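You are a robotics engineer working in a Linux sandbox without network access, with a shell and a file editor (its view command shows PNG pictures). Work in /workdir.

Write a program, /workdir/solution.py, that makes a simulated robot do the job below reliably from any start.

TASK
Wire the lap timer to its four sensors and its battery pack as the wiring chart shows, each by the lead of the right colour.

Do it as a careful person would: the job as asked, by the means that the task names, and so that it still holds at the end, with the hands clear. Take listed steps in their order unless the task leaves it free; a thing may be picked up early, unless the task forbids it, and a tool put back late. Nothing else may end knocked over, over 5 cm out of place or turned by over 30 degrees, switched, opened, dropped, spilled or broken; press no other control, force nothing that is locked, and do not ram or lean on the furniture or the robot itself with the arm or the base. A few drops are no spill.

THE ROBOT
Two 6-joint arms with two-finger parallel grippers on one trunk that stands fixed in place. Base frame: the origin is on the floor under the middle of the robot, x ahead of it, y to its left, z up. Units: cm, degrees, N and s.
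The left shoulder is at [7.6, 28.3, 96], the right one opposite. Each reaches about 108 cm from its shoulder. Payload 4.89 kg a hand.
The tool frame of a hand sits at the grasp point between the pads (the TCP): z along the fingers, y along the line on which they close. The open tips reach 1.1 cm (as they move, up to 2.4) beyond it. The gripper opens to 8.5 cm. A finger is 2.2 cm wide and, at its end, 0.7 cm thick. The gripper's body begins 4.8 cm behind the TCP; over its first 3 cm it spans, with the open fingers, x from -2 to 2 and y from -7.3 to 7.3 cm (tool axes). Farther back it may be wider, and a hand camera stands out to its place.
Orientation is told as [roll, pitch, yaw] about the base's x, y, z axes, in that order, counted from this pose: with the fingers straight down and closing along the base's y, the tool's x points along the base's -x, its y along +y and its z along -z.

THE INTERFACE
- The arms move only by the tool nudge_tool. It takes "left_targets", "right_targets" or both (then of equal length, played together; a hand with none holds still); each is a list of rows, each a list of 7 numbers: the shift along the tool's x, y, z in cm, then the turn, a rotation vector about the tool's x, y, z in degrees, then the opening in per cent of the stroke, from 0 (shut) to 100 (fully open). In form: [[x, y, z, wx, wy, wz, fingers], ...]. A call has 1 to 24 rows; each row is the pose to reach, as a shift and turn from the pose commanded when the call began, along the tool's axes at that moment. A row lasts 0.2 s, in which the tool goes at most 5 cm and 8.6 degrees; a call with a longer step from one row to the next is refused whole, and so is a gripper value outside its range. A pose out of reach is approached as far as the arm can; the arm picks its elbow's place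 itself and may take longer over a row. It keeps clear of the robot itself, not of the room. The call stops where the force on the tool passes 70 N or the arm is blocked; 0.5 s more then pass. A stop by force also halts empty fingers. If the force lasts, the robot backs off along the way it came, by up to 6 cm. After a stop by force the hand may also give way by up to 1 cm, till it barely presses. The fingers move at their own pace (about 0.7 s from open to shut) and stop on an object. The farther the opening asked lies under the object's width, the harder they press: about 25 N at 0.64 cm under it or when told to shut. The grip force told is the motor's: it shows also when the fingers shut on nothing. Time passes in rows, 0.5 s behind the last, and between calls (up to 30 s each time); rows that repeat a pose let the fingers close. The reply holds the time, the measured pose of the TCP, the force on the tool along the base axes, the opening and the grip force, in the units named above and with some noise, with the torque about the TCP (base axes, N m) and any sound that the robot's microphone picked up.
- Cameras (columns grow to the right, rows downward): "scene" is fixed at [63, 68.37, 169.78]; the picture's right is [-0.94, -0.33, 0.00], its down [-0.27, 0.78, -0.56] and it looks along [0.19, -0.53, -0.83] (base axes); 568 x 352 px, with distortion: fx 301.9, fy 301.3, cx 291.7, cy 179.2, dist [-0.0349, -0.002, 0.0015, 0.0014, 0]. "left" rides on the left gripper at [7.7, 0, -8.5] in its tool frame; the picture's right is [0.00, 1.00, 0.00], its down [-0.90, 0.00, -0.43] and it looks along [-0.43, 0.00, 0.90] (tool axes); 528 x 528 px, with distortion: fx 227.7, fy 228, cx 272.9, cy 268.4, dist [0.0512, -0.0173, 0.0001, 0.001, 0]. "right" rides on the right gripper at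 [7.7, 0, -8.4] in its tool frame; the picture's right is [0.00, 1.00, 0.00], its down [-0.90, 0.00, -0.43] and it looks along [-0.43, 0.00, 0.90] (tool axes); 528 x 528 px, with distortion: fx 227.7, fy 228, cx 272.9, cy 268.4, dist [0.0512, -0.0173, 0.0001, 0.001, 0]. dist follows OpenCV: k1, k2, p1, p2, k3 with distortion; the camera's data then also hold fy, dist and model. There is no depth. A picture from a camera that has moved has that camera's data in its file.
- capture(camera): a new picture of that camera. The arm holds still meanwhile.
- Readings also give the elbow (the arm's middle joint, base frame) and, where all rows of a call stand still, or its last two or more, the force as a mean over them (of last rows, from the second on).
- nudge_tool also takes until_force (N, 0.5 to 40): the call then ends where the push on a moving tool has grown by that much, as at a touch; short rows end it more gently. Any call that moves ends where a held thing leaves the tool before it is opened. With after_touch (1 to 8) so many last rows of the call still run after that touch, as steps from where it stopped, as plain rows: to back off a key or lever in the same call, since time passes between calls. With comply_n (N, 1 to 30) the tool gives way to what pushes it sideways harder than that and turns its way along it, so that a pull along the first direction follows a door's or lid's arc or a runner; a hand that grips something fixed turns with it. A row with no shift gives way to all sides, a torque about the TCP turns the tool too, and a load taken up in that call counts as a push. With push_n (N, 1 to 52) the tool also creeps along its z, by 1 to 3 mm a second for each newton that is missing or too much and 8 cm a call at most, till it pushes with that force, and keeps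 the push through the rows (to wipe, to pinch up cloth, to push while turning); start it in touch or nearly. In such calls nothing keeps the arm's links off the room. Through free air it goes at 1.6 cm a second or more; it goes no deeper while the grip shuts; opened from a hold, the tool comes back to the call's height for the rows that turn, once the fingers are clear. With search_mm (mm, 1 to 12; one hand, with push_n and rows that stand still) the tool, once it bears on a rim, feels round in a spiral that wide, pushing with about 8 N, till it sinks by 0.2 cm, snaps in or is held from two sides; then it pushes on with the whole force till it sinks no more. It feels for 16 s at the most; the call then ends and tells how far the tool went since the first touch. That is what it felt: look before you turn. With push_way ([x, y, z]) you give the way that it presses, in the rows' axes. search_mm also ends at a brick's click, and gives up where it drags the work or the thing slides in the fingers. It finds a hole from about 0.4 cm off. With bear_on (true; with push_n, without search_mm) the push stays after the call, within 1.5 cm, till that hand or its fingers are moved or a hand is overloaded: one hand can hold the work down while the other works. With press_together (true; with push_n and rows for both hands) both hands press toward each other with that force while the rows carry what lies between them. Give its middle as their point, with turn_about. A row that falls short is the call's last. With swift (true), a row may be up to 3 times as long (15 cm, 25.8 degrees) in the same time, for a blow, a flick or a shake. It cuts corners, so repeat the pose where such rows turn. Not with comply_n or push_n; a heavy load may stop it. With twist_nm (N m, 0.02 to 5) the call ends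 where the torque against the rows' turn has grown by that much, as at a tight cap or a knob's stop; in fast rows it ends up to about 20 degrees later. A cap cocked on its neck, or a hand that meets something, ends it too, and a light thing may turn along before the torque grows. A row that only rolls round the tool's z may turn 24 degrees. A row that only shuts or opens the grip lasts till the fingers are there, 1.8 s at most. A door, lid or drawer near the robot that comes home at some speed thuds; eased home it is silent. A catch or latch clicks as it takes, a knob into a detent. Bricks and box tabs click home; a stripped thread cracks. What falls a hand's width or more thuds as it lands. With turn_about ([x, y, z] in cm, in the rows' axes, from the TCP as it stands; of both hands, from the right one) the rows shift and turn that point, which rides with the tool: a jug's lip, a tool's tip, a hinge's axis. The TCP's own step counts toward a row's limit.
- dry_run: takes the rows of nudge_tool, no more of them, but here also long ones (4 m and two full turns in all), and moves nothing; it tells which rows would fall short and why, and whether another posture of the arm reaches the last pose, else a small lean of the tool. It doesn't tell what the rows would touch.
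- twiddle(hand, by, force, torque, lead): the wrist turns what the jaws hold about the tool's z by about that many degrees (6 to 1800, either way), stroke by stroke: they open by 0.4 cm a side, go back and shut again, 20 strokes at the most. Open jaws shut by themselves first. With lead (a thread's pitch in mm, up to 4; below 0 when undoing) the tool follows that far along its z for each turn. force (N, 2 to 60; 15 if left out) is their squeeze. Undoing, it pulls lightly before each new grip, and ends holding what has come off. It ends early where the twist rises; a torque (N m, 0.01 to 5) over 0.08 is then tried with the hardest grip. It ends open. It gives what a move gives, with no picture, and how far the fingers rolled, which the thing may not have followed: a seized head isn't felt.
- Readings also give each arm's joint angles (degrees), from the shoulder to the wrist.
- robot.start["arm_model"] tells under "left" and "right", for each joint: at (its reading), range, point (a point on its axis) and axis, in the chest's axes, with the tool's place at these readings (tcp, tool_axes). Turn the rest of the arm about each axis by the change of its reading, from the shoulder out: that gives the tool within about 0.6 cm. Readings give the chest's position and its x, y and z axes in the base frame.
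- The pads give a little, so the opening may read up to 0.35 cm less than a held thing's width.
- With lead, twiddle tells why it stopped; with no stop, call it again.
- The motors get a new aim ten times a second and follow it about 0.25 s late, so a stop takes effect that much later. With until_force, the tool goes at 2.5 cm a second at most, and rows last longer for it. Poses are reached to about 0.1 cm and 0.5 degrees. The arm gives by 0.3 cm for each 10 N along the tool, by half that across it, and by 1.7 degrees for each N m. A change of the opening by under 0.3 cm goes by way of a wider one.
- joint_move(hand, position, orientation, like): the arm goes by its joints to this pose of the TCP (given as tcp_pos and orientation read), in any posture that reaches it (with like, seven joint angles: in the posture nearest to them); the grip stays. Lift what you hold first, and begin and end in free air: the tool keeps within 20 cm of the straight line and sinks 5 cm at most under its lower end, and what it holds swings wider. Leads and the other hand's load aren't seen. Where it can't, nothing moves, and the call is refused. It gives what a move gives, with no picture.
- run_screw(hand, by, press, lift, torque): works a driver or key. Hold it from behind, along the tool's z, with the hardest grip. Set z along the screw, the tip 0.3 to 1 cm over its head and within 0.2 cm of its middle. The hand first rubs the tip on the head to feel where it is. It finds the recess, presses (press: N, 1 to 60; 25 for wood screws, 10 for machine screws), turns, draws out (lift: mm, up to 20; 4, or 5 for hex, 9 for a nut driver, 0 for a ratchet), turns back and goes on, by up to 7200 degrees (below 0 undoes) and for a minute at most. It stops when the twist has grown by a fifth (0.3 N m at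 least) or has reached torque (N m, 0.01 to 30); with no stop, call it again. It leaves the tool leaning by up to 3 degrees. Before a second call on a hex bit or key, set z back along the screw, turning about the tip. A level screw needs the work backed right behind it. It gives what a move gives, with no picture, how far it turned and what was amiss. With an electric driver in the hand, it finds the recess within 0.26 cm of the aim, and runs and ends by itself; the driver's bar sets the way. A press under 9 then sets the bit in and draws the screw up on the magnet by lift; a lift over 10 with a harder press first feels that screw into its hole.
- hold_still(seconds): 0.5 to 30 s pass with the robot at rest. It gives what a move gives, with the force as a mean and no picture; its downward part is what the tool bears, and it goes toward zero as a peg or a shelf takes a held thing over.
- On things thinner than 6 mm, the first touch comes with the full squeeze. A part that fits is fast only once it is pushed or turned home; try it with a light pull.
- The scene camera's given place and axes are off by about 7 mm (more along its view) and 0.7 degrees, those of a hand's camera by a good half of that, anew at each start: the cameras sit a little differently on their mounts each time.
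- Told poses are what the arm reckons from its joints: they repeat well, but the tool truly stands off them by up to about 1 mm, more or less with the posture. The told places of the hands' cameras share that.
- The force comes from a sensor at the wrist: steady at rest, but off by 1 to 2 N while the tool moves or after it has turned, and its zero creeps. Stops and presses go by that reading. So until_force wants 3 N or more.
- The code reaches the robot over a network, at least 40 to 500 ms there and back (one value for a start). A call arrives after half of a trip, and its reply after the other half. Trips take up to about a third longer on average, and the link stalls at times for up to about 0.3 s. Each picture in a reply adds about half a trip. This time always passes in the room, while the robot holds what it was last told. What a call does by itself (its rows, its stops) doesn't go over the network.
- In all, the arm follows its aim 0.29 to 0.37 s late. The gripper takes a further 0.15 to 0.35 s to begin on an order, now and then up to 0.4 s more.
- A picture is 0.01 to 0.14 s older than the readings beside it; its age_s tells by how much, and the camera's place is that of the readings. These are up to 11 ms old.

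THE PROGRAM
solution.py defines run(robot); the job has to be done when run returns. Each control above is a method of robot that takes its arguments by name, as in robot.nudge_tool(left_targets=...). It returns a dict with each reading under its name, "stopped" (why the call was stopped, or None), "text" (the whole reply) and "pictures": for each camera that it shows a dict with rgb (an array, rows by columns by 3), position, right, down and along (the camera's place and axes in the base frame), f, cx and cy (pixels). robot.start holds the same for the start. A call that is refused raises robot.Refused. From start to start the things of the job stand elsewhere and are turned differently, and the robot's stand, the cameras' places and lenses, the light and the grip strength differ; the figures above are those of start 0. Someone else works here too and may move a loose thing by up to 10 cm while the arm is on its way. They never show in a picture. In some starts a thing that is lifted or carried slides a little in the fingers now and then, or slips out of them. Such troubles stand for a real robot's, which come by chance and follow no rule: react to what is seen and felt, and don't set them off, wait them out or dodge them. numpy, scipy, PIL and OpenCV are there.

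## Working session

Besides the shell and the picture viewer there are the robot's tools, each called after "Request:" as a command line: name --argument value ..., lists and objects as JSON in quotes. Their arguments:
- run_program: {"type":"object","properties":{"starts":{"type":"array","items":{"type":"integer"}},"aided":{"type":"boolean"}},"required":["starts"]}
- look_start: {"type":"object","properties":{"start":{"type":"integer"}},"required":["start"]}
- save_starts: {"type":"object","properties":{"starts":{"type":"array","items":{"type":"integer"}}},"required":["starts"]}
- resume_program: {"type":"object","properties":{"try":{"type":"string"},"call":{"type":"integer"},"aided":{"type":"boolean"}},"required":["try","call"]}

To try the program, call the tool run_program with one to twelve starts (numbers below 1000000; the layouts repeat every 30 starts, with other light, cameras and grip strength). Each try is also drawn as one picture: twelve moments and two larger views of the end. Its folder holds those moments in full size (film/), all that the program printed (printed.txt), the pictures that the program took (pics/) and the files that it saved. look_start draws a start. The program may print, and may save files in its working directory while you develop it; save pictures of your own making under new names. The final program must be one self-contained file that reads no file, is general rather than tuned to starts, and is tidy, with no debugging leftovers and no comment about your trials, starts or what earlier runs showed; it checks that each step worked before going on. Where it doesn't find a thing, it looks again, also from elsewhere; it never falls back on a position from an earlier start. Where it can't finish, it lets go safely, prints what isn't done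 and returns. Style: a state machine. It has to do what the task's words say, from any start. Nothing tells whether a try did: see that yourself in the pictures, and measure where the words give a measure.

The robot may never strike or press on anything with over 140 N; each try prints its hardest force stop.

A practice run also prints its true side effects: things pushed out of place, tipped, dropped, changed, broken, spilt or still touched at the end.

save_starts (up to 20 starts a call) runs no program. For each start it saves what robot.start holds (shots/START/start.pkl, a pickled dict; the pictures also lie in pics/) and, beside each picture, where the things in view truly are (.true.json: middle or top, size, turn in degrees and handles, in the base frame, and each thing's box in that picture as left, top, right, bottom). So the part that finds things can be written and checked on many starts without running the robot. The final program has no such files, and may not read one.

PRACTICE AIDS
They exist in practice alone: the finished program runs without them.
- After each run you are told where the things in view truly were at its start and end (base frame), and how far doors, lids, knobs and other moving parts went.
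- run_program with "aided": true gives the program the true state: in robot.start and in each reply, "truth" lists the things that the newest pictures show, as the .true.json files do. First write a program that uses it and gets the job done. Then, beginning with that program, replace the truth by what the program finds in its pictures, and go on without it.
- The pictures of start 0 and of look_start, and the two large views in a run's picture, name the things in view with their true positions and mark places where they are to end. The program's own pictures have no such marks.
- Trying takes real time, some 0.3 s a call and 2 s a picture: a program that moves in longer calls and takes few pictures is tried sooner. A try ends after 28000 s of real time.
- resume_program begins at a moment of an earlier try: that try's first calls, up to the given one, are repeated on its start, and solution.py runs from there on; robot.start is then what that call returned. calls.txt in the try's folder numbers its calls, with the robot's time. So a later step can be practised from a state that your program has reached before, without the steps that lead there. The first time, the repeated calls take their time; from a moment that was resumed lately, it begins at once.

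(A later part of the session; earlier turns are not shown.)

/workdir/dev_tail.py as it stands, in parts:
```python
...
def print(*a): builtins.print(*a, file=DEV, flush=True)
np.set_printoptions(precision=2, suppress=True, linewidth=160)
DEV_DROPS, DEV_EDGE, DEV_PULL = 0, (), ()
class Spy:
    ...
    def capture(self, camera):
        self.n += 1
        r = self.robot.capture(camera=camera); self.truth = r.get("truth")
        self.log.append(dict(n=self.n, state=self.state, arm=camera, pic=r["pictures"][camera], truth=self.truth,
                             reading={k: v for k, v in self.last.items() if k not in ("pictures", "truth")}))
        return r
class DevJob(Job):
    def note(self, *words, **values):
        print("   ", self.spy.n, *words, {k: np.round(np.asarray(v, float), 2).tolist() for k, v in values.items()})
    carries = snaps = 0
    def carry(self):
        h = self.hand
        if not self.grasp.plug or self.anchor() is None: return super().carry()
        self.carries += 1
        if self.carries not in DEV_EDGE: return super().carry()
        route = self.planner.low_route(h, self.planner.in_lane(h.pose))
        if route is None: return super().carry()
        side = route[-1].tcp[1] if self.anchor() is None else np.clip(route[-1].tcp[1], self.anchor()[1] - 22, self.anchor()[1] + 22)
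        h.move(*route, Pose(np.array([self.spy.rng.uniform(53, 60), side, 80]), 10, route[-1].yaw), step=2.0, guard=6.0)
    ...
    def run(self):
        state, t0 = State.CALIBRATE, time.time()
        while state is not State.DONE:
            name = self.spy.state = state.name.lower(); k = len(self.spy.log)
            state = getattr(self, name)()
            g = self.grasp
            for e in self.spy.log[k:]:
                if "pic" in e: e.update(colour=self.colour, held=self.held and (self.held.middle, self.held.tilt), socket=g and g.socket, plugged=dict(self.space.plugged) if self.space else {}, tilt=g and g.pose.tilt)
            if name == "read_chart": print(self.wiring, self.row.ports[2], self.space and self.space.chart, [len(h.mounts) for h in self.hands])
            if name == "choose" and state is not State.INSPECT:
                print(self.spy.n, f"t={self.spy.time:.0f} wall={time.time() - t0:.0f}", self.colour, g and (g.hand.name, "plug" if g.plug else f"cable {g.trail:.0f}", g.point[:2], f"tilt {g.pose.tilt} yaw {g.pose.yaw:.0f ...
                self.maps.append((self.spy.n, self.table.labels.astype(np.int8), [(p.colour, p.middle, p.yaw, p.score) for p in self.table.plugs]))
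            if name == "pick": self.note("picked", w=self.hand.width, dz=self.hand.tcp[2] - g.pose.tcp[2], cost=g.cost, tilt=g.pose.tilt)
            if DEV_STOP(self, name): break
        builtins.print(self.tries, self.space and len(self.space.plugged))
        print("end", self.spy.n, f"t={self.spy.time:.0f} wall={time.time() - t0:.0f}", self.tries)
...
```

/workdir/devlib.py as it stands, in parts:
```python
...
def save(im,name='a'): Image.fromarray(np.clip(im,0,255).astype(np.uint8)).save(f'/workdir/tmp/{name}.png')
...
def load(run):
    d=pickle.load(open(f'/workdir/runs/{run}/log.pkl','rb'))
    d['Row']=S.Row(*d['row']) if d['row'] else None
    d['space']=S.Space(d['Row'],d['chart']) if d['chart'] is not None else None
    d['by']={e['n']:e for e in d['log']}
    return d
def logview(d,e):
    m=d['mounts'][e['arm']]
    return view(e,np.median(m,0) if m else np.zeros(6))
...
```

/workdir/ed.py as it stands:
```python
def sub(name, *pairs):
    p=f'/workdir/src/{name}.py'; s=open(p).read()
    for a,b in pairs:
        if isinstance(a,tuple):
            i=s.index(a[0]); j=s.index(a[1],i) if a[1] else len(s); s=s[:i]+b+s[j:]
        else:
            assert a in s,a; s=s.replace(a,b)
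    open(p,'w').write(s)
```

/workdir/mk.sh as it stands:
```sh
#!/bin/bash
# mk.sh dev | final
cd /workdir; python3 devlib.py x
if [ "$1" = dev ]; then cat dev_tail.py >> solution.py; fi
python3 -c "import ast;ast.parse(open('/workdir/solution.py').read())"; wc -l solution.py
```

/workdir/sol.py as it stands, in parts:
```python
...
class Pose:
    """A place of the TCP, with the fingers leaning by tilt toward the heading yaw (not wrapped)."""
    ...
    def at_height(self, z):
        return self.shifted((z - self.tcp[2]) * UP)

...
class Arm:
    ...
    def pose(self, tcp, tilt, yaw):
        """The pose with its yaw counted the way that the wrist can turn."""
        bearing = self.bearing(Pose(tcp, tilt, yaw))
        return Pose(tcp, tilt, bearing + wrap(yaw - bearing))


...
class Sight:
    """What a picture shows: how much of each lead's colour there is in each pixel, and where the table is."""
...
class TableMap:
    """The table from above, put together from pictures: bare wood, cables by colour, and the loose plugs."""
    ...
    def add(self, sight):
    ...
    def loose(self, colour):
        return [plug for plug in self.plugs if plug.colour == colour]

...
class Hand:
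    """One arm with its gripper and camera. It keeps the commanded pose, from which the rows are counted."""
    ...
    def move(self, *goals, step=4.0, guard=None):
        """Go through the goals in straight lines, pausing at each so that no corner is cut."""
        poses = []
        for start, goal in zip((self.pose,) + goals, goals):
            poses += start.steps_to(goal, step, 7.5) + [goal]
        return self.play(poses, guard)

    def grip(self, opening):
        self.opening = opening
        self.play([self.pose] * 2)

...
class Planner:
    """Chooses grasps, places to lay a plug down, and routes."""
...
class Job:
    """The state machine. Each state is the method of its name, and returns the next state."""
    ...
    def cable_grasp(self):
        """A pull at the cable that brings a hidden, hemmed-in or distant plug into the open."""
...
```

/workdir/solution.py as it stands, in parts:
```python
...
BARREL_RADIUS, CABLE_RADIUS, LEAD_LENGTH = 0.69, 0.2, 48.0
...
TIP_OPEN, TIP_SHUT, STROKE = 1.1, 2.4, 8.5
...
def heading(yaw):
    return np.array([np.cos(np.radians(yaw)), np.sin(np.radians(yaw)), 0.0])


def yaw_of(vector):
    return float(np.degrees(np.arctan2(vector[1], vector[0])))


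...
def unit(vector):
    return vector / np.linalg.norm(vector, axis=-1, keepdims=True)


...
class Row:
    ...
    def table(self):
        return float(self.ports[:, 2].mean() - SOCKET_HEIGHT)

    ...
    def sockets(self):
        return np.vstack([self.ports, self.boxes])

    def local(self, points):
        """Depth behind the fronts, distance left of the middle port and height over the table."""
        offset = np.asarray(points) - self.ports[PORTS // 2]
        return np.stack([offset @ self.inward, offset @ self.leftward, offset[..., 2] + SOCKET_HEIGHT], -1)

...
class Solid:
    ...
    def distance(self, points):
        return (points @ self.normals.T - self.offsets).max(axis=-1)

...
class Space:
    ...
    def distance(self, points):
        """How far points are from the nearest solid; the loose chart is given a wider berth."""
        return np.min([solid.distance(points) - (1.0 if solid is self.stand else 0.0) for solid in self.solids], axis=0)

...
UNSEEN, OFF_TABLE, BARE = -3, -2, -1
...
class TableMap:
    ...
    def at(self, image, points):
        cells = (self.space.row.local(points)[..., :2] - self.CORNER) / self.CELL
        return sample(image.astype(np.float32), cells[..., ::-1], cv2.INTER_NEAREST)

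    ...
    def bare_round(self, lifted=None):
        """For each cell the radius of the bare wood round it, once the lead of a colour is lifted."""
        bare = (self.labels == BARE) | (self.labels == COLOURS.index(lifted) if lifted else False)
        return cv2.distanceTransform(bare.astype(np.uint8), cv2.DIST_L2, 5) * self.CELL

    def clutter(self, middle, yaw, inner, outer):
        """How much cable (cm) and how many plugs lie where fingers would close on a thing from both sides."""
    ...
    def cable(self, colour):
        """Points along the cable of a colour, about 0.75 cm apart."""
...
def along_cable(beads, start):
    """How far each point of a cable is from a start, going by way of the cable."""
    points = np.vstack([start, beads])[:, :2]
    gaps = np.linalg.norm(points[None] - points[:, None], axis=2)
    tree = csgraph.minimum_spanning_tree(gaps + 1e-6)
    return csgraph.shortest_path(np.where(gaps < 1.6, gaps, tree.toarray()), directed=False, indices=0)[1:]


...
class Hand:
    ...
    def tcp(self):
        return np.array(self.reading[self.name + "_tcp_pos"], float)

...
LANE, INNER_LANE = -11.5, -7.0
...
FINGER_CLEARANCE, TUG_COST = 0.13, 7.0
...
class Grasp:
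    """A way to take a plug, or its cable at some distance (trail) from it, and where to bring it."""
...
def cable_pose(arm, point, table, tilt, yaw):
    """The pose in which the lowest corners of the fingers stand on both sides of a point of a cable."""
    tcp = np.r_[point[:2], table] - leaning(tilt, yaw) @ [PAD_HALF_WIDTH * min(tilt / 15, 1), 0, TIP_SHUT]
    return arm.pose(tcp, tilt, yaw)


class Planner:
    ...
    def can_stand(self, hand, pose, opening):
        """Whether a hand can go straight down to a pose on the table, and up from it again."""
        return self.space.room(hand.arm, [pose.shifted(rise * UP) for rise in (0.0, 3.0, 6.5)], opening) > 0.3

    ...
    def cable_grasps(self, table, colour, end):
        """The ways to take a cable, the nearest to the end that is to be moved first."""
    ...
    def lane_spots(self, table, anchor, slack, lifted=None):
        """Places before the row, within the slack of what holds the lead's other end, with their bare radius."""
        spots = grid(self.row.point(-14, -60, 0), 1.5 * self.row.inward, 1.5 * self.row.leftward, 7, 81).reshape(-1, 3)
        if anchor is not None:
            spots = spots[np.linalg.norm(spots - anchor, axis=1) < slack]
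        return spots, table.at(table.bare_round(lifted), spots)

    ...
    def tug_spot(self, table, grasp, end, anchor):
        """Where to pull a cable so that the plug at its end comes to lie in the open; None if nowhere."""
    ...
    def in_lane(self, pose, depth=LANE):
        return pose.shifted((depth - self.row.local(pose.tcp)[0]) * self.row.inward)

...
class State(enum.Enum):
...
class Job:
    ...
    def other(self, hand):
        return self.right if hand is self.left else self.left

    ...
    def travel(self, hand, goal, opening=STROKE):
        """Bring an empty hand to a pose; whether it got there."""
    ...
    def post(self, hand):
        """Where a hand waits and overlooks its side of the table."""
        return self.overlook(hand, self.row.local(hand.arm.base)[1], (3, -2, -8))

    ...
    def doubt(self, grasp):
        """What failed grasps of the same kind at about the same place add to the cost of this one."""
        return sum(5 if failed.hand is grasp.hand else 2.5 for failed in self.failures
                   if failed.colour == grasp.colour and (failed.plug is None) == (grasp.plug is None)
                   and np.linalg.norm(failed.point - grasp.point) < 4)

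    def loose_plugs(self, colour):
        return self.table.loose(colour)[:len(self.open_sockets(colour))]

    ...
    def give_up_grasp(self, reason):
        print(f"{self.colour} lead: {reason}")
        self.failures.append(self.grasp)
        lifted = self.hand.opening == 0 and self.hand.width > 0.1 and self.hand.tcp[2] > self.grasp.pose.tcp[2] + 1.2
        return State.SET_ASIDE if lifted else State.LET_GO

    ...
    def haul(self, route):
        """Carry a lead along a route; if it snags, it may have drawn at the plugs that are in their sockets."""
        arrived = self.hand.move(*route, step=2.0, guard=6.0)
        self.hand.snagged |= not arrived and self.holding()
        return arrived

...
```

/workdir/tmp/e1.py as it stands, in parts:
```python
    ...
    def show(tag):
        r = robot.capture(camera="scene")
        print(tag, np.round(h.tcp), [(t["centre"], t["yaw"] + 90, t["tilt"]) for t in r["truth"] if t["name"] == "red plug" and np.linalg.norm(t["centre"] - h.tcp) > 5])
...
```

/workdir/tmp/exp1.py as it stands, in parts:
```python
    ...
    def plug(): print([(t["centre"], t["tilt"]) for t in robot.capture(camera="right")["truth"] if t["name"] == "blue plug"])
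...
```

View /workdir/runs/023_start307/film.png

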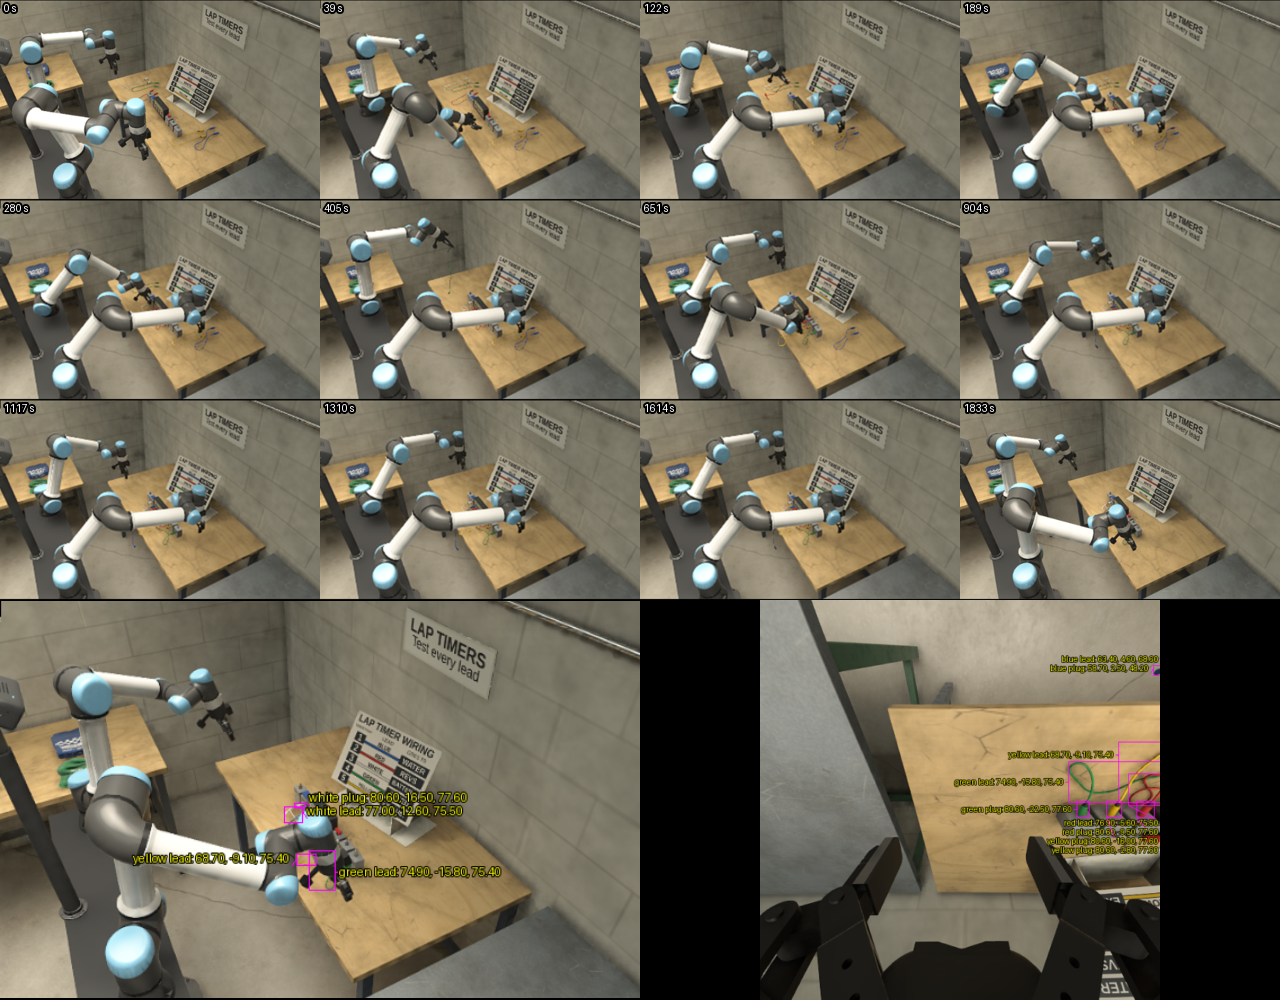

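```bash
cd /workdir && python3 - <<'E'
import glob
from PIL import Image, ImageDraw
names='249_right 253_right 265_right 272_right 274_right 278_right 281_right 284_right 290_right 295_right 297_right 313_right'.split()
W=Image.new('RGB',(4*400,3*400))
for k,n in enumerate(names):
    i=Image.open(f'runs/023_start307/pics/{n}.png').convert('RGB').rotate(180).resize((400,400)); ImageDraw.Draw(i).text((5,5),n,fill=(255,255,0))
    W.paste(i,((k%4)*400,(k//4)*400))
W.save('tmp/a.png')
E
sed -n '185,250p' runs/023_start307/calls.txt | awk '{printf "%s:%s%s ", $1, $2, ($4=="capture"?"c":"")}'
```

```text
185:614.5c 186:619.3 187:619.5c 188:620.3c 189:626.0 190:626.2c 191:628.0 192:630.7 193:633.0 194:634.3 195:636.0 196:644.9 197:650.5 198:656.1 199:661.8 200:664.3 201:664.5c 202:667.1 203:671.1 204:673.1 205:674.9 206:677.8 207:678.0c 208:682.7 209:682.9c 210:683.9c 211:688.9 212:689.1c 213:690.9 214:693.6 215:696.1 216:697.4 217:699.1 218:714.0 219:729.0 220:745.2 221:757.4 222:760.0 223:760.2c 224:762.9 225:766.9 226:768.3 227:770.0 228:773.3 229:773.5c 230:778.2 231:778.4c 232:779.0c 233:785.3 234:786.5 235:786.7c 236:792.0 237:795.8 238:796.0c 239:801.5 240:805.0 241:805.2c 242:806.9 243:808.4 244:813.4 245:814.5 246:814.7c 247:819.5 248:819.8c 249:820.5c 250:826.1 
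```

View /workdir/tmp/a.png

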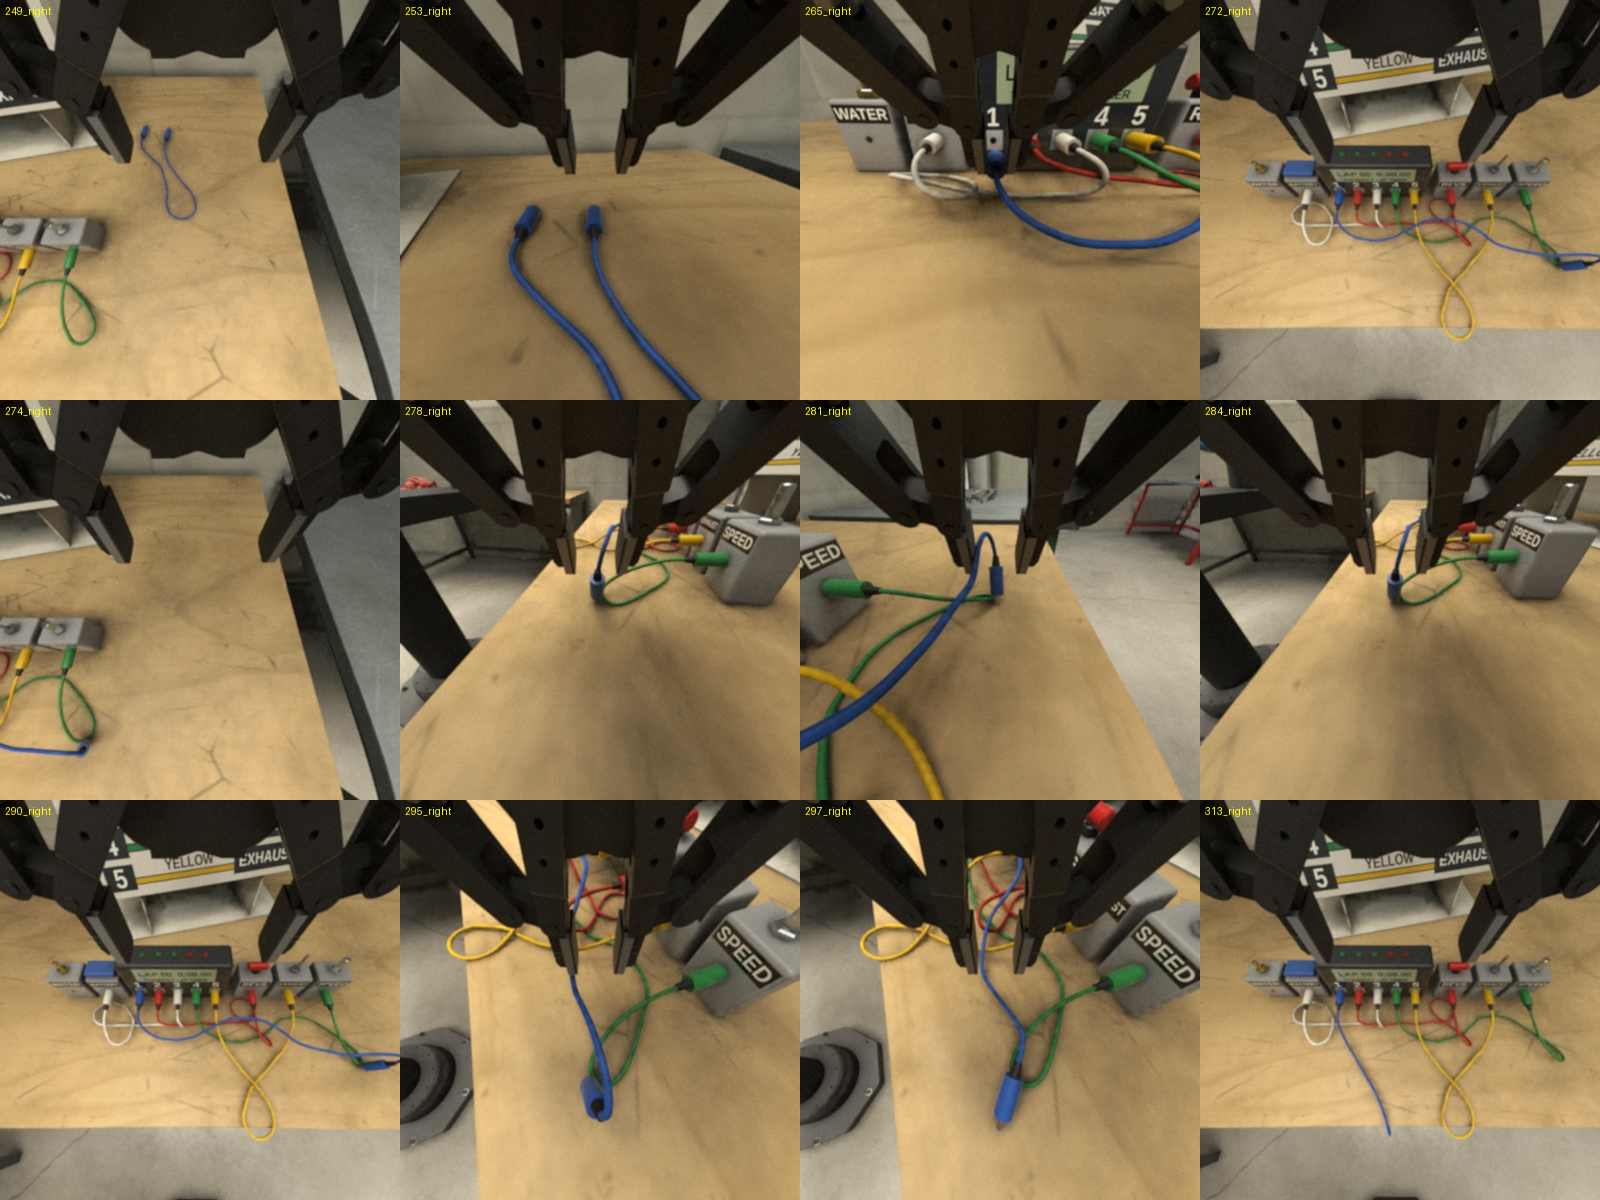

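```bash
cd /workdir && sed -n '250,275p' runs/023_start307/calls.txt | awk '{printf "%s:%s%s ", $1, $2, ($4=="capture"?"c":"")}'; echo; cat exp_head.py; ls tmp/exp*; cat runs/023_start307/pics/297_right.json | head -c 700
```

```text
250:826.1 251:826.3c 252:829.7 253:829.9c 254:831.6 255:834.3 256:836.3 257:837.6 258:839.5 259:854.1 260:857.1 261:858.4 262:861.7 263:863.7 264:864.9 265:866.7 266:868.8 267:873.2 268:873.4c 269:878.1 270:878.3c 271:879.0c 272:882.5 273:882.7c 274:886.5 275:886.7c 
import subprocess,sys
src=''.join(open(f'/workdir/src/{n}.py').read()+'\n\n' for n in ('a_head','b_calib','b_hand','e_space','g_arms'))
open('/workdir/solution.py','w').write(src.replace('robot.start["arm_model"][name]["point"][0]','[6.0, 42.0 if name == "left" else -42.0, 0.0]')+open(sys.argv[1]).read())
tmp/exp1.py
{"position": [68.75, -25.96, 89.69], "right": [-0.9404, 0.3401, -0.0026], "down": [0.3049, 0.8463, 0.4367], "along": [0.1508, 0.4099, -0.8996], "f": 227.7, "cx": 272.9, "cy": 268.4, "fy": 228.0, "dist": [0.0512, -0.0173, 0.0001, 0.001, 0], "model": "radial", "age_s": 0.018}
```

View /workdir/runs/023_start307/film/07_904s.png

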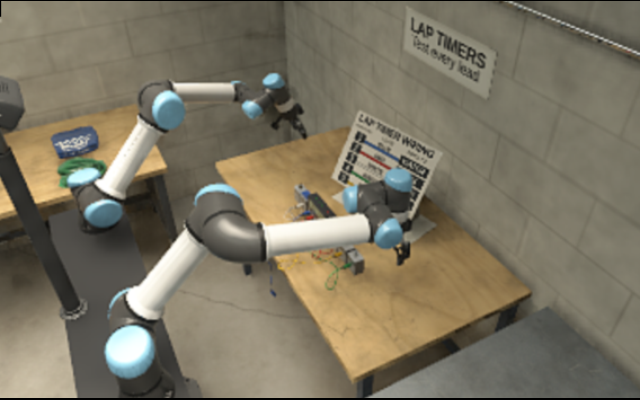

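```bash
cd /workdir && cat > tmp/exp2.py <<'E'
def run(robot):
    h = Hand(robot, "right"); h.opening = 0
    print(h.tcp, h.pose.tilt, h.pose.yaw, h.width)
    robot.capture(camera="right"); robot.capture(camera="scene")
    h.grip(2.6); robot.capture(camera="right")
    h.move(h.pose.at_height(84), step=1.5); robot.capture(camera="right")
    h.move(h.pose.at_height(95), step=1.5); robot.capture(camera="right")
E
python3 exp_head.py tmp/exp2.py
```

```text
(no output)
```

Request:
resume_program --try "runs/023_start307" --call 264

```text
start 307: the program ran to its end; ended at 873 s after 8 calls; force stops 0; side effects: none; picture: runs/024_start307/film.png
truly, at the start (base frame, cm): blue lead middle [97.5, -36.3, 74.3]; blue plug middle [110.1, -29.4, 74.7], turned -99.0 degrees; blue plug middle [109.2, -35.1, 74.7], turned -99.0 degrees; red lead middle [78.1, 28.0, 74.3]; red plug middle [90.6, 34.3, 74.7], turned -75.0 degrees; red plug middle [92.1, 28.7, 74.7], turned -77.0 degrees; white lead middle [80.6, 50.2, 74.3]; white plug middle [94.4, 47.8, 74.7], turned -88.0 degrees; green lead middle [85.9, 43.7, 74.3]; green plug middle [100.4, 43.2, 74.7], turned -120.0 degrees; green plug middle [97.5, 38.2, 74.7], turned -120.0 degrees; yellow lead middle [86.5, -28.7, 74.3]; yellow plug middle [100.8, -27.7, 74.7], turned -106.0 degrees; yellow plug middle [99.2, -33.3, 74.7], turned -106.0 degrees
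truly, at the end (base frame, cm): blue lead middle [64.2, 4.1, 68.1]; blue plug middle [80.6, 10.8, 77.6], turned -90.0 degrees; red lead middle [76.9, -5.6, 75.5]; red plug middle [80.6, 7.4, 77.6], turned -90.0 degrees; red plug middle [80.6, -9.5, 77.6], turned -90.0 degrees; white lead middle [76.9, 12.5, 75.6]; white plug middle [80.6, 16.5, 77.6], turned -90.0 degrees; white plug middle [80.6, 4.0, 77.6], turned -89.0 degrees; green lead middle [74.9, -15.8, 75.4]; green plug middle [80.6, -22.5, 77.6], turned -90.0 degrees; green plug middle [80.6, 0.6, 77.6], turned -90.0 degrees; yellow lead middle [68.7, -9.0, 75.4]; yellow plug middle [80.6, -16.0, 77.6], turned -90.0 degrees; yellow plug middle [80.6, -2.8, 77.6], turned 91.0 degrees; wiring chart middle [110.9, 1.1, 92.3], turned -76.0 degrees
[67.78 10.01 76.9 ] -0.10000030461695586 70.1001745330138 0.27
```

```bash
cd /workdir && cp tmp/final_v1.py solution.py && ls runs/024_start307/pics | grep png | tail -8 && python3 - <<'E'
import glob
from PIL import Image, ImageDraw
fs=sorted(glob.glob('runs/024_start307/pics/*right.png'))[-4:]
W=Image.new('RGB',(4*400,400))
for k,n in enumerate(fs):
    i=Image.open(n).convert('RGB').rotate(180).resize((400,400)); ImageDraw.Draw(i).text((5,5),n[-14:],fill=(255,255,0))
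    W.paste(i,(k*400,0))
W.save('tmp/a.png')
E
```

```text
311_right.png
312_scene.png
314_right.png
316_right.png
318_right.png
```

View /workdir/tmp/a.png

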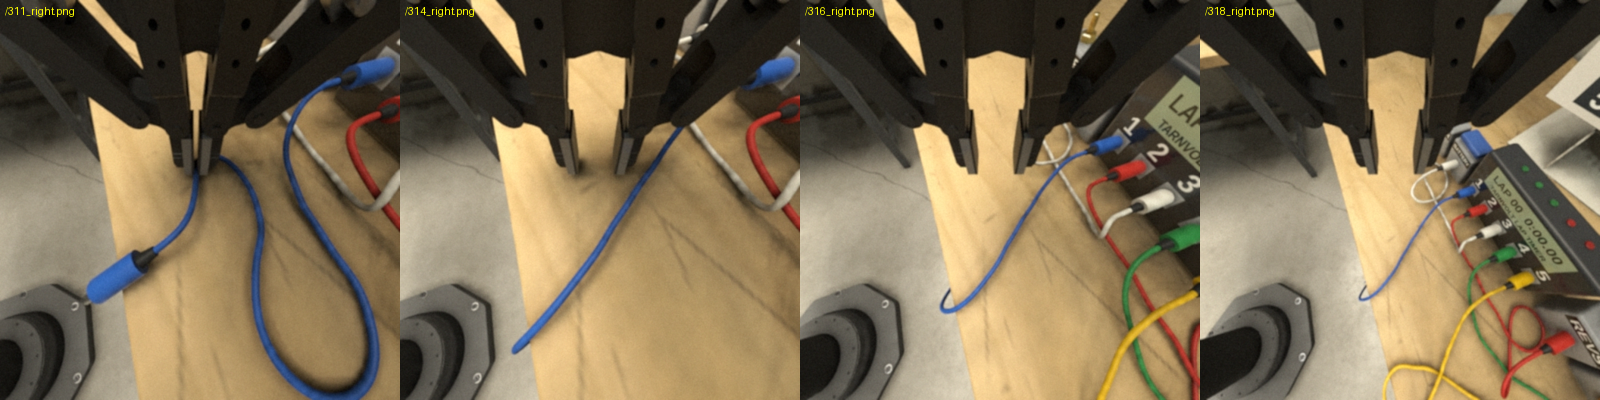

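```bash
cd /workdir
cat > tmp/exp2.py <<'E'
def run(robot):
    np.set_printoptions(precision=1, suppress=True)
    r = Hand(robot, "right"); h = Hand(robot, "left")
    def say(n, ok): print(n, ok, h.tcp, round(h.pose.tilt), round(h.pose.yaw), h.width, h.reading["stopped"], h.reading["left_elbow"], np.array(h.reading["left_ft_force"]))
    r.move(Pose(np.array([72., -42, 98]), 0, 0))
    y = 3.0
    say("lane", h.move(Pose(np.array([66., y, 93]), 20, 0), Pose(np.array([53., y, 88]), 50, 0))); robot.capture(camera="left")
    say("down", h.move(Pose(np.array([53., y, 55]), 50, 0), step=2, guard=8)); robot.capture(camera="left")
    say("fwd", h.move(Pose(np.array([59.5, y, 55]), 50, 0), step=1, guard=8)); robot.capture(camera="left")
    h.grip(0); say("grip", 1); robot.capture(camera="left")
    say("up", h.move(Pose(np.array([55., y, 58]), 50, 0), Pose(np.array([54., y, 88]), 15, 0), step=2, guard=6)); robot.capture(camera="left")
    say("over", h.move(Pose(np.array([72., 40, 88]), 0, -90), step=2, guard=6)); robot.capture(camera="left")
    say("low", h.move(Pose(np.array([72., 40, 77]), 0, -90), step=0.5, guard=4)); robot.capture(camera="left")
    h.grip(2.6); h.move(h.pose.at_height(84), step=1.5); robot.capture(camera="left")
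    h.grip(8.5); h.move(Pose(np.array([75., 28, 98]), 0, 0)); robot.capture(camera="left")
E
python3 exp_head.py tmp/exp2.py
```

```text
(no output)
```

Request:
resume_program --try "runs/023_start307" --call 271

```text
start 307: the program ran to its end; ended at 962 s after 27 calls; force stops 0; side effects: none; picture: runs/025_start307/film.png
truly, at the start (base frame, cm): blue lead middle [97.5, -36.3, 74.3]; blue plug middle [110.1, -29.4, 74.7], turned -99.0 degrees; blue plug middle [109.2, -35.1, 74.7], turned -99.0 degrees; red lead middle [78.1, 28.0, 74.3]; red plug middle [90.6, 34.3, 74.7], turned -75.0 degrees; red plug middle [92.1, 28.7, 74.7], turned -77.0 degrees; white lead middle [80.6, 50.2, 74.3]; white plug middle [94.4, 47.8, 74.7], turned -88.0 degrees; green lead middle [85.9, 43.7, 74.3]; green plug middle [100.4, 43.2, 74.7], turned -120.0 degrees; green plug middle [97.5, 38.2, 74.7], turned -120.0 degrees; yellow lead middle [86.5, -28.7, 74.3]; yellow plug middle [100.8, -27.7, 74.7], turned -106.0 degrees; yellow plug middle [99.2, -33.3, 74.7], turned -106.0 degrees
truly, at the end (base frame, cm): blue lead middle [70.1, 24.6, 75.0]; blue plug middle [75.8, 43.7, 74.7], turned -41.0 degrees; blue plug middle [80.6, 10.8, 77.6], turned -90.0 degrees; red lead middle [76.9, -5.6, 75.5]; red plug middle [80.6, 7.4, 77.6], turned -90.0 degrees; red plug middle [80.6, -9.5, 77.6], turned -90.0 degrees; white lead middle [77.0, 12.5, 75.4]; white plug middle [80.6, 16.5, 77.6], turned -90.0 degrees; white plug middle [80.6, 4.0, 77.6], turned -89.0 degrees; green lead middle [74.9, -15.8, 75.4]; green plug middle [80.6, -22.5, 77.6], turned -90.0 degrees; green plug middle [80.6, 0.6, 77.6], turned -90.0 degrees; yellow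 lead middle [68.7, -9.0, 75.4]; yellow plug middle [80.6, -16.0, 77.6], turned -90.0 degrees; yellow plug middle [80.6, -2.8, 77.6], turned 91.0 degrees
lane True [53.  3. 88.] 50 0 8.52 None [23.19, 27.79, 132.2] [ 0.7 -0.4  0.2]
down True [53.  3. 55.] 50 0 8.52 None [38.72, 15.69, 102.91] [-0.6 -0.5  0.2]
fwd True [59.5  3.  55. ] 50 0 8.52 None [40.72, 18.4, 102.7] [-0.4  0.1 -0.3]
grip 1 [59.5  3.  55. ] 50 0 0.24 None [40.72, 18.4, 102.7] [-0.2  0.5 -0.2]
up True [54.   3.  88.1] 15 0 0.24 None [20.0, 33.29, 135.2] [ 0.   0.3 -0.3]
over True [72. 40. 88.] 0 -90 0.24 None [27.0, 45.0, 132.79] [ 0.3 -0.4 -0.2]
low True [71.9 40.  77. ] 0 -90 0.24 None [32.61, 46.0, 128.89] [ 0.2 -0.2 -0.2]
```

```bash
cd /workdir && cp tmp/final_v1.py solution.py && python3 - <<'E'
import glob
from PIL import Image, ImageDraw
fs=sorted(glob.glob('runs/025_start307/pics/*left.png'))[-9:]
W=Image.new('RGB',(3*420,3*420))
for k,n in enumerate(fs):
    i=Image.open(n).convert('RGB').rotate(180).resize((420,420)); ImageDraw.Draw(i).text((5,5),n[-14:],fill=(255,255,0))
    W.paste(i,(k%3*420,k//3*420))
W.save('tmp/a.png')
E
```

```text
(no output)
```

View /workdir/tmp/a.png

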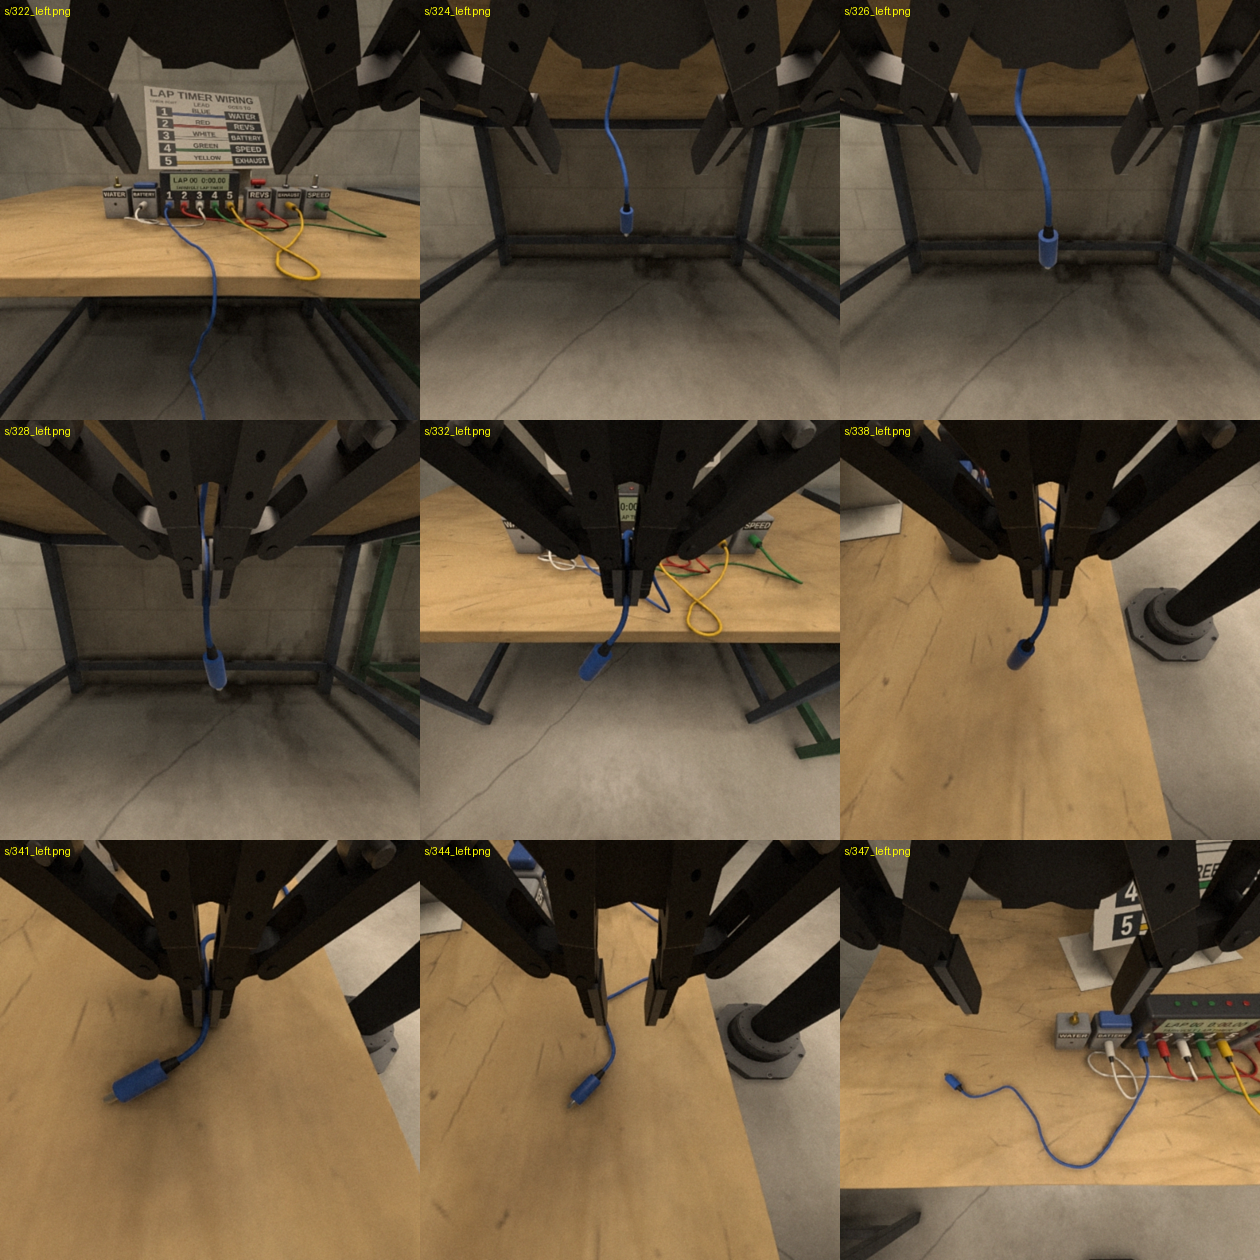

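```bash
cd /workdir
python3 - <<'E'
from ed import sub
sub('h_plan',
("""LANE, INNER_LANE = -11.5, -7.0
""","""LANE, SAFE_LANE, INNER_LANE = -11.5, -9.5, -7.0
"""),
("""FINGER_CLEARANCE, TUG_COST = 0.13, 7.0
""","""FINGER_CLEARANCE, TUG_COST, STIFF_LENGTH = 0.13, 7.0, 7.0
"""),
('''    """A way to take a plug, or its cable at some distance (trail) from it, and where to bring it."""
''','''    """A way to take a plug, or its cable at some distance (trail) from it, and where to bring it.

    Backward: the plug points against the hand's heading. Drop: how far below the table's edge a hanging cable is taken.
    """
'''),
("""    trail: float = 0.0
""","""    trail: float = 0.0
    drop: float = 0.0
"""),
(("            near = beads[np.linalg.norm(beads - bead, axis=1) < 1.9]","    def lane_spots("),
'''            near = np.linalg.norm(beads - bead, axis=1) < 1.9
            if near.sum() < 4 or any(np.linalg.norm(plug.middle - bead) < 4.2 for plug in table.plugs):
                continue
            offsets = beads[near] - beads[near].mean(axis=0)
            tangent = np.linalg.svd(offsets)[2][0]
            yaw = yaw_of(tangent if offsets @ tangent @ trails[near] < 0 else -tangent)
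            if table.clutter(bead, yaw, 0.7, 2.2) > 0.5:
                continue
            for hand, skew, tilt, backward in itertools.product(self.by_nearness(bead), (0, 20, -20, 40, -40), (0, 15, 30),
                                                                (abs(yaw) > 90, abs(yaw) <= 90)):
                pose = cable_pose(hand.arm, bead, self.row.table, tilt, yaw + skew + 180 * backward)
                opening = 2.6 + abs(skew) / 60
                if self.can_stand(hand, pose, opening):
                    yield Grasp(hand, pose, opening, colour, bead, TUG_COST, backward=backward, trail=float(trails[index]))
                    break

    def hanging_grasp(self, table, colour, anchor):
        """The way to take a cable that runs from a socket over the table's front edge; None if it does not."""
        beads = table.cable(colour)
        at_edge = table.at(table.labels == OFF_TABLE, beads - 1.5 * self.row.inward) > 0
        lengths = np.where(at_edge & (self.row.local(beads)[:, 0] < LANE), along_cable(beads, anchor), np.inf)
        hanging = LEAD_LENGTH - lengths.min()
        if hanging < 9:
            return None
        point, drop = beads[lengths.argmin()], max(hanging - STIFF_LENGTH - 1, 5.0)
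        hand = self.by_nearness(point)[0]
        pose = self.in_lane(cable_pose(hand.arm, point, self.row.table, 0, self.row.yaw))
        return Grasp(hand, pose, STROKE, colour, point, TUG_COST, backward=True, trail=hanging - drop, drop=drop)

    def edge_risk(self, points):
        """How much nearer to the table's front edge than is safe for a loose plug these points are."""
        return np.maximum(SAFE_LANE - self.row.local(points)[:, 0], 0)

'''),
('''    def can_take(self, spot''','''    def by_nearness(self, point):
        return sorted(self.hands, key=lambda hand: abs(hand.arm.base[1] - point[1]))

    def can_take(self, spot'''),
("""        costs = 2 * (4 - np.minimum(bare, 4)) + 0.02 * np.linalg.norm(spots - grasp.point, axis=1)
""","""        costs = 2 * (4 - np.minimum(bare, 4)) + 0.02 * np.linalg.norm(spots - grasp.point, axis=1) + self.edge_risk(spots)
"""),
("""np.maximum(-9.5 - self.row.local(spots)[:, 0], 0))
""","""self.edge_risk(spots))
"""),
(("    def tug_spot(","    def in_lane("),
'''    def tug_spot(self, table, grasp, end, anchor, length):
        """Where to pull a cable so that the plug at its end comes to lie in the open; None if nowhere.

        The first stretch of the cable stands out from the fingers; the rest trails toward where its end lay.
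        """
        spots, bare = self.lane_spots(table, anchor, length - 6 - grasp.trail)
        stiff, open_wood, options = min(grasp.trail, STIFF_LENGTH), table.bare_round(), []
        for turn in (0, 45, -45, 90, -90):
            ahead = heading(grasp.pose.yaw + turn + 180 * grasp.backward)
            bends = spots + stiff * ahead
            spans = np.linalg.norm(end - bends, axis=1, keepdims=True)
            ends = bends + (end - bends) * np.minimum((grasp.trail - stiff) / np.maximum(spans, 0.1), 1)
            costs = (1.5 * (self.edge_risk(spots) + self.edge_risk(ends)) - np.minimum(self.space.distance(ends), 10)
                     - np.minimum(table.at(open_wood, ends), 3) - np.minimum(bare, 1.5) + abs(turn) / 90
                     + 0.02 * np.linalg.norm(spots - grasp.point, axis=1)
                     - (0 if anchor is None else unit(spots - anchor) @ ahead))
            moved = np.linalg.norm(ends - end, axis=1) > 6
            options += zip(costs[moved], spots[moved], itertools.repeat(turn))
        poses = (cable_pose(grasp.hand.arm, spot, self.row.table, grasp.pose.tilt, grasp.pose.yaw + turn)
                 for _, spot, turn in sorted(options, key=lambda option: option[0]))
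        return next((pose for pose in poses if self.can_stand(grasp.hand, pose, 4.0)), None)

'''))
sub('i_job',
("""    PICK = enum.auto()
""","""    PICK = enum.auto()
    FETCH = enum.auto()
"""),
("""        return State.APPROACH if self.grasp else State.SURVEY
""","""        if self.grasp is None:
            return State.SURVEY
        return State.FETCH if self.grasp.drop else State.APPROACH
"""),
(('''        """A pull at the cable that brings a hidden, hemmed-in or distant''',"    def give_up_grasp("),
'''        """A pull at the cable that brings a hidden, hemmed-in, distant or hanging plug into the open."""
        plugs, beads, anchor = self.loose_plugs(self.colour), self.table.cable(self.colour), self.anchor()
        if len(beads) < 4:
            return None
        lengths = along_cable(beads, beads[0] if anchor is None else anchor)
        end = plugs[0].middle if plugs else beads[lengths.argmax()]
        hanging = None if plugs or anchor is None else self.planner.hanging_grasp(self.table, self.colour, anchor)
        grasps = itertools.chain([hanging] if hanging else [], self.planner.cable_grasps(self.table, self.colour, end))
        for grasp in itertools.islice((grasp for grasp in grasps if not self.doubt(grasp)), 12):
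            length = LEAD_LENGTH if plugs or grasp.drop else min(LEAD_LENGTH, lengths.max() + 4)
            grasp.spot = self.planner.tug_spot(self.table, grasp, end, anchor, length)
            if grasp.spot is not None:
                return grasp
        return None

'''),
('''    def holding(self):
''','''    def fetch(self):
        """Feel for a cable that hangs from the front edge, a little above its plug, and lift it back over the table."""
        self.hand = hand = self.grasp.hand
        row, (edge, side, _) = self.row, self.row.local(self.grasp.point)
        top = Pose(row.point(edge - 10, side, 14), 50.0, row.yaw)
        self.travel(self.other(hand), self.post(self.other(hand)))
        if not self.travel(hand, top):
            return self.give_up_grasp("the hand did not get to its hanging end")
        for out, aside, higher in ((3, 0, 0), (3, 0, 3), (3, 5, 2), (3, -5, 2), (5.5, 0, 2)):
            pinch = replace(top, tcp=row.point(edge - out, side + aside, min(higher - self.grasp.drop, -4)))
            if hand.move(self.planner.in_lane(pinch, edge - 10), pinch, step=1.5, guard=6.0):
                hand.grip(0.0)
                if not self.holding():
                    hand.grip(STROKE)
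            hand.move(self.planner.in_lane(hand.pose, edge - 9), step=1.5)
            if self.holding():
                if self.haul([replace(top, tilt=15.0), self.grasp.pose.at_height(top.tcp[2])]) and self.holding():
                    return State.CARRY
                break
        return self.give_up_grasp("its hanging end was not brought up")

    def holding(self):
'''),
("""        hands = sorted(self.hands, key=lambda hand: abs(hand.arm.base[1] - self.row.sockets[socket, 1]))
""","""        hands = self.planner.by_nearness(self.row.sockets[socket])
"""))
E
cat t_plan.py | head -30; cat show.py
```

```text
from devlib import *
import time
np.set_printoptions(precision=1,suppress=True)
rows=pickle.load(open('tmp/rows.pkl','rb')); charts=pickle.load(open('tmp/charts.pkl','rb'))
class R: start=pickle.load(open('shots/0/start.pkl','rb'))
for s in SURVEY:
    sh=survey(s)['shots']; off,row=rows[s]; sp=S.Space(row,np.array(charts[s],float))
    m=S.TableMap(sp)
    for x in sh[:4]: m.add(S.Sight(view(x,off[x['arm']]),sp))
    j=S.Job(R); j.row,j.space,j.table=row,sp,m; j.planner=S.Planner(sp,j.hands); j.wiring=dict(blue=(0,5),red=(1,7),white=(2,6),green=(3,9),yellow=(4,8))
    o=[]
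    for c in S.COLOURS:
        j.colour=c; t0=time.time(); g=j.plug_grasp(); g=g if g and g.cost<=7 else (j.cable_grasp() or g)
        if g is None: o.append(c+' NONE'); continue
        h=g.hand; h.pose=j.post(h); r1=j.planner.travel_route(h,g.hover,g.opening); h.pose=g.pose; j.grasp=g; j.held=S.Held((g.point-g.pose.tcp)@g.pose.axes,g.pose.tilt)
        goal=g.spot or j.before_socket(row.sockets[g.socket],3)
        r3=g.plug and j.planner.high_route(m,g,goal,next(k for k in j.wiring[c] if k!=j.socket_for(g.plug)))
        r2=r3 or j.planner.low_route(h,goal)
        hi=' '.join(str(row.local(p.tcp).round().astype(int).tolist()).replace(' ','') for p in r3[2:-2]) if r3 else 'low'
        o.append(f"{c[0]}:{h.name[0]} {'P' if g.plug else 'C%d'%g.trail} t{g.pose.tilt} c{g.cost:.1f} s{g.socket}{'' if r1 else ' NOTRAVEL'}{'' if r2 else ' NOCARRY'} {hi}")
    print(s,'\n   '.join(o))
import sys,re
for d in sys.argv[1:]:
    t=open(f'runs/{d}/dev.txt').read()
    t=re.sub(r"array\(|np\.float64|\(|\)|'|\{|\}|,","",t); t=re.sub(r" +"," ",t)
    t=t.replace(" back False","").replace(" None","").replace("seen: 1.0","").replace("hole: ","").replace("[heard: snap]","SNAP")
    t=re.sub(r" insert[^\n]*SNAP\n \d+ push"," SNAP",t); t=re.sub(r"\n (?=\d)"," | ",t)
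    t=re.sub(r"aim [^|]*?rise:","aim",t); t=re.sub(r" wall=\d+","",t); t=t.replace("stopped in row","stop"); t=re.sub(r"(left|right) hand: the force on the tool changed by as much as was asked[^|]*","FORCE ",t)
    print("==",d); print(t)
```

```bash
cd /workdir && python3 - <<'E'
from ed import sub
sub('i_job',
("""        grasps = itertools.chain([hanging] if hanging else [], self.planner.cable_grasps(self.table, self.colour, end))
        for grasp in itertools.islice((grasp for grasp in grasps if not self.doubt(grasp)), 12):
""","""        lying = (grasp for grasp in self.planner.cable_grasps(self.table, self.colour, end) if not self.doubt(grasp))
        for grasp in [hanging] if hanging and self.doubt(hanging) < 15 else itertools.islice(lying, 12):
"""),
("""        for out, aside, higher in ((3, 0, 0)""","""        hand.opening = STROKE
        for out, aside, higher in ((3, 0, 0)"""))
p='/workdir/dev_tail.py'; s=open(p).read()
s=s.replace("DEV_DROPS, DEV_EDGE, DEV_PULL = 0, (), ()","DEV_DROPS, DEV_EDGE, DEV_PULL, DEV_TUGS = 0, (1, 4), (), 4")
s=s.replace("""    carries = snaps = 0
""","""    carries = snaps = tugs = 0
    def plug_grasp(self):
        if self.tugs < DEV_TUGS and self.loose_plugs(self.colour) and self.spy.rng.random() < 0.35:
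            self.tugs += 1; print("   ", self.spy.n, "FORCED TUG"); return None
        return super().plug_grasp()
""")
s=s.replace('''"plug" if g.plug else f"cable {g.trail:.0f}"''','''"plug" if g.plug else f"cable {g.trail:.0f} drop {g.drop:.0f}"''')
s=s.replace('''            if name == "pick":''','''            if name == "fetch": self.note("fetched", w=self.hand.width, calls=len(self.spy.log) - k)
            if name == "pick":''')
open(p,'w').write(s)
E
cat > odd.sh <<'E'
#!/bin/bash
# only the lines of dev.txt that are not a plain pick + snap
python3 show.py "$@" | grep -vE "^[0-9]+ t=[0-9]+ [a-z]+ [a-z]+ plug [^|]*\| [0-9]+ picked[^|]*\| [0-9]+ SNAP gap: [^|]*$|^blue: |^All five|^$" | sed -E 's/ cost: [0-9.]+ tilt: [0-9.]+//; s/ t=[0-9]+//; s/ SNAP gap[^|]*/ SNAP /g; s/picked w: [0-9.]+ dz: [-0-9.]+/pk/' | cut -c1-260
E
./mk.sh dev && python3 - <<'E'
# offline: hanging grasp on the saved overview pictures of the edge-drop runs
from devlib import *
np.set_printoptions(precision=1,suppress=True)
class R: start=pickle.load(open('shots/0/start.pkl','rb'))
for run in sorted(glob.glob('runs/02[01]_start*')):
    d=load(run[5:]); sp=d['space']; done=set()
    surveys=[e for e in d['log'] if 'pic' in e and e['state']=='survey']
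    for k in range(0,len(surveys)-2,3):
        e=surveys[k]; c=e['colour']
        if c is None or list(e['plugged'].values()).count(c)!=1 or c in done: continue
        sp.plugged=dict(e['plugged']); m=S.TableMap(sp)
        for x in surveys[k:k+3]: m.add(S.Sight(logview(d,x),sp))
        if m.loose(c): continue
        done.add(c)
        j=S.Job(R); j.row,j.space,j.table=d['Row'],sp,m; j.planner=S.Planner(sp,j.hands); j.wiring=dict(blue=(0,5),red=(1,7),white=(2,6),green=(3,9),yellow=(4,8)); j.colour=c
        g=j.cable_grasp()
        t=[(x['name'],np.round(x.get('middle',0),1)) for x in (e['truth'] or []) if c+' plug' in x['name']]
        print(run[5:],e['n'],c,g and (g.hand.name,g.point,round(g.drop,1),round(g.trail,1),g.spot.tcp,round(g.spot.yaw)),'anchor',j.anchor()[1].round(),[x[1] for x in t if x[1][2]<74])
E
```

```text
1707 solution.pyTraceback (most recent call last):
  File "<stdin>", line 18, in <module>
IndexError: invalid index to scalar variable.
```

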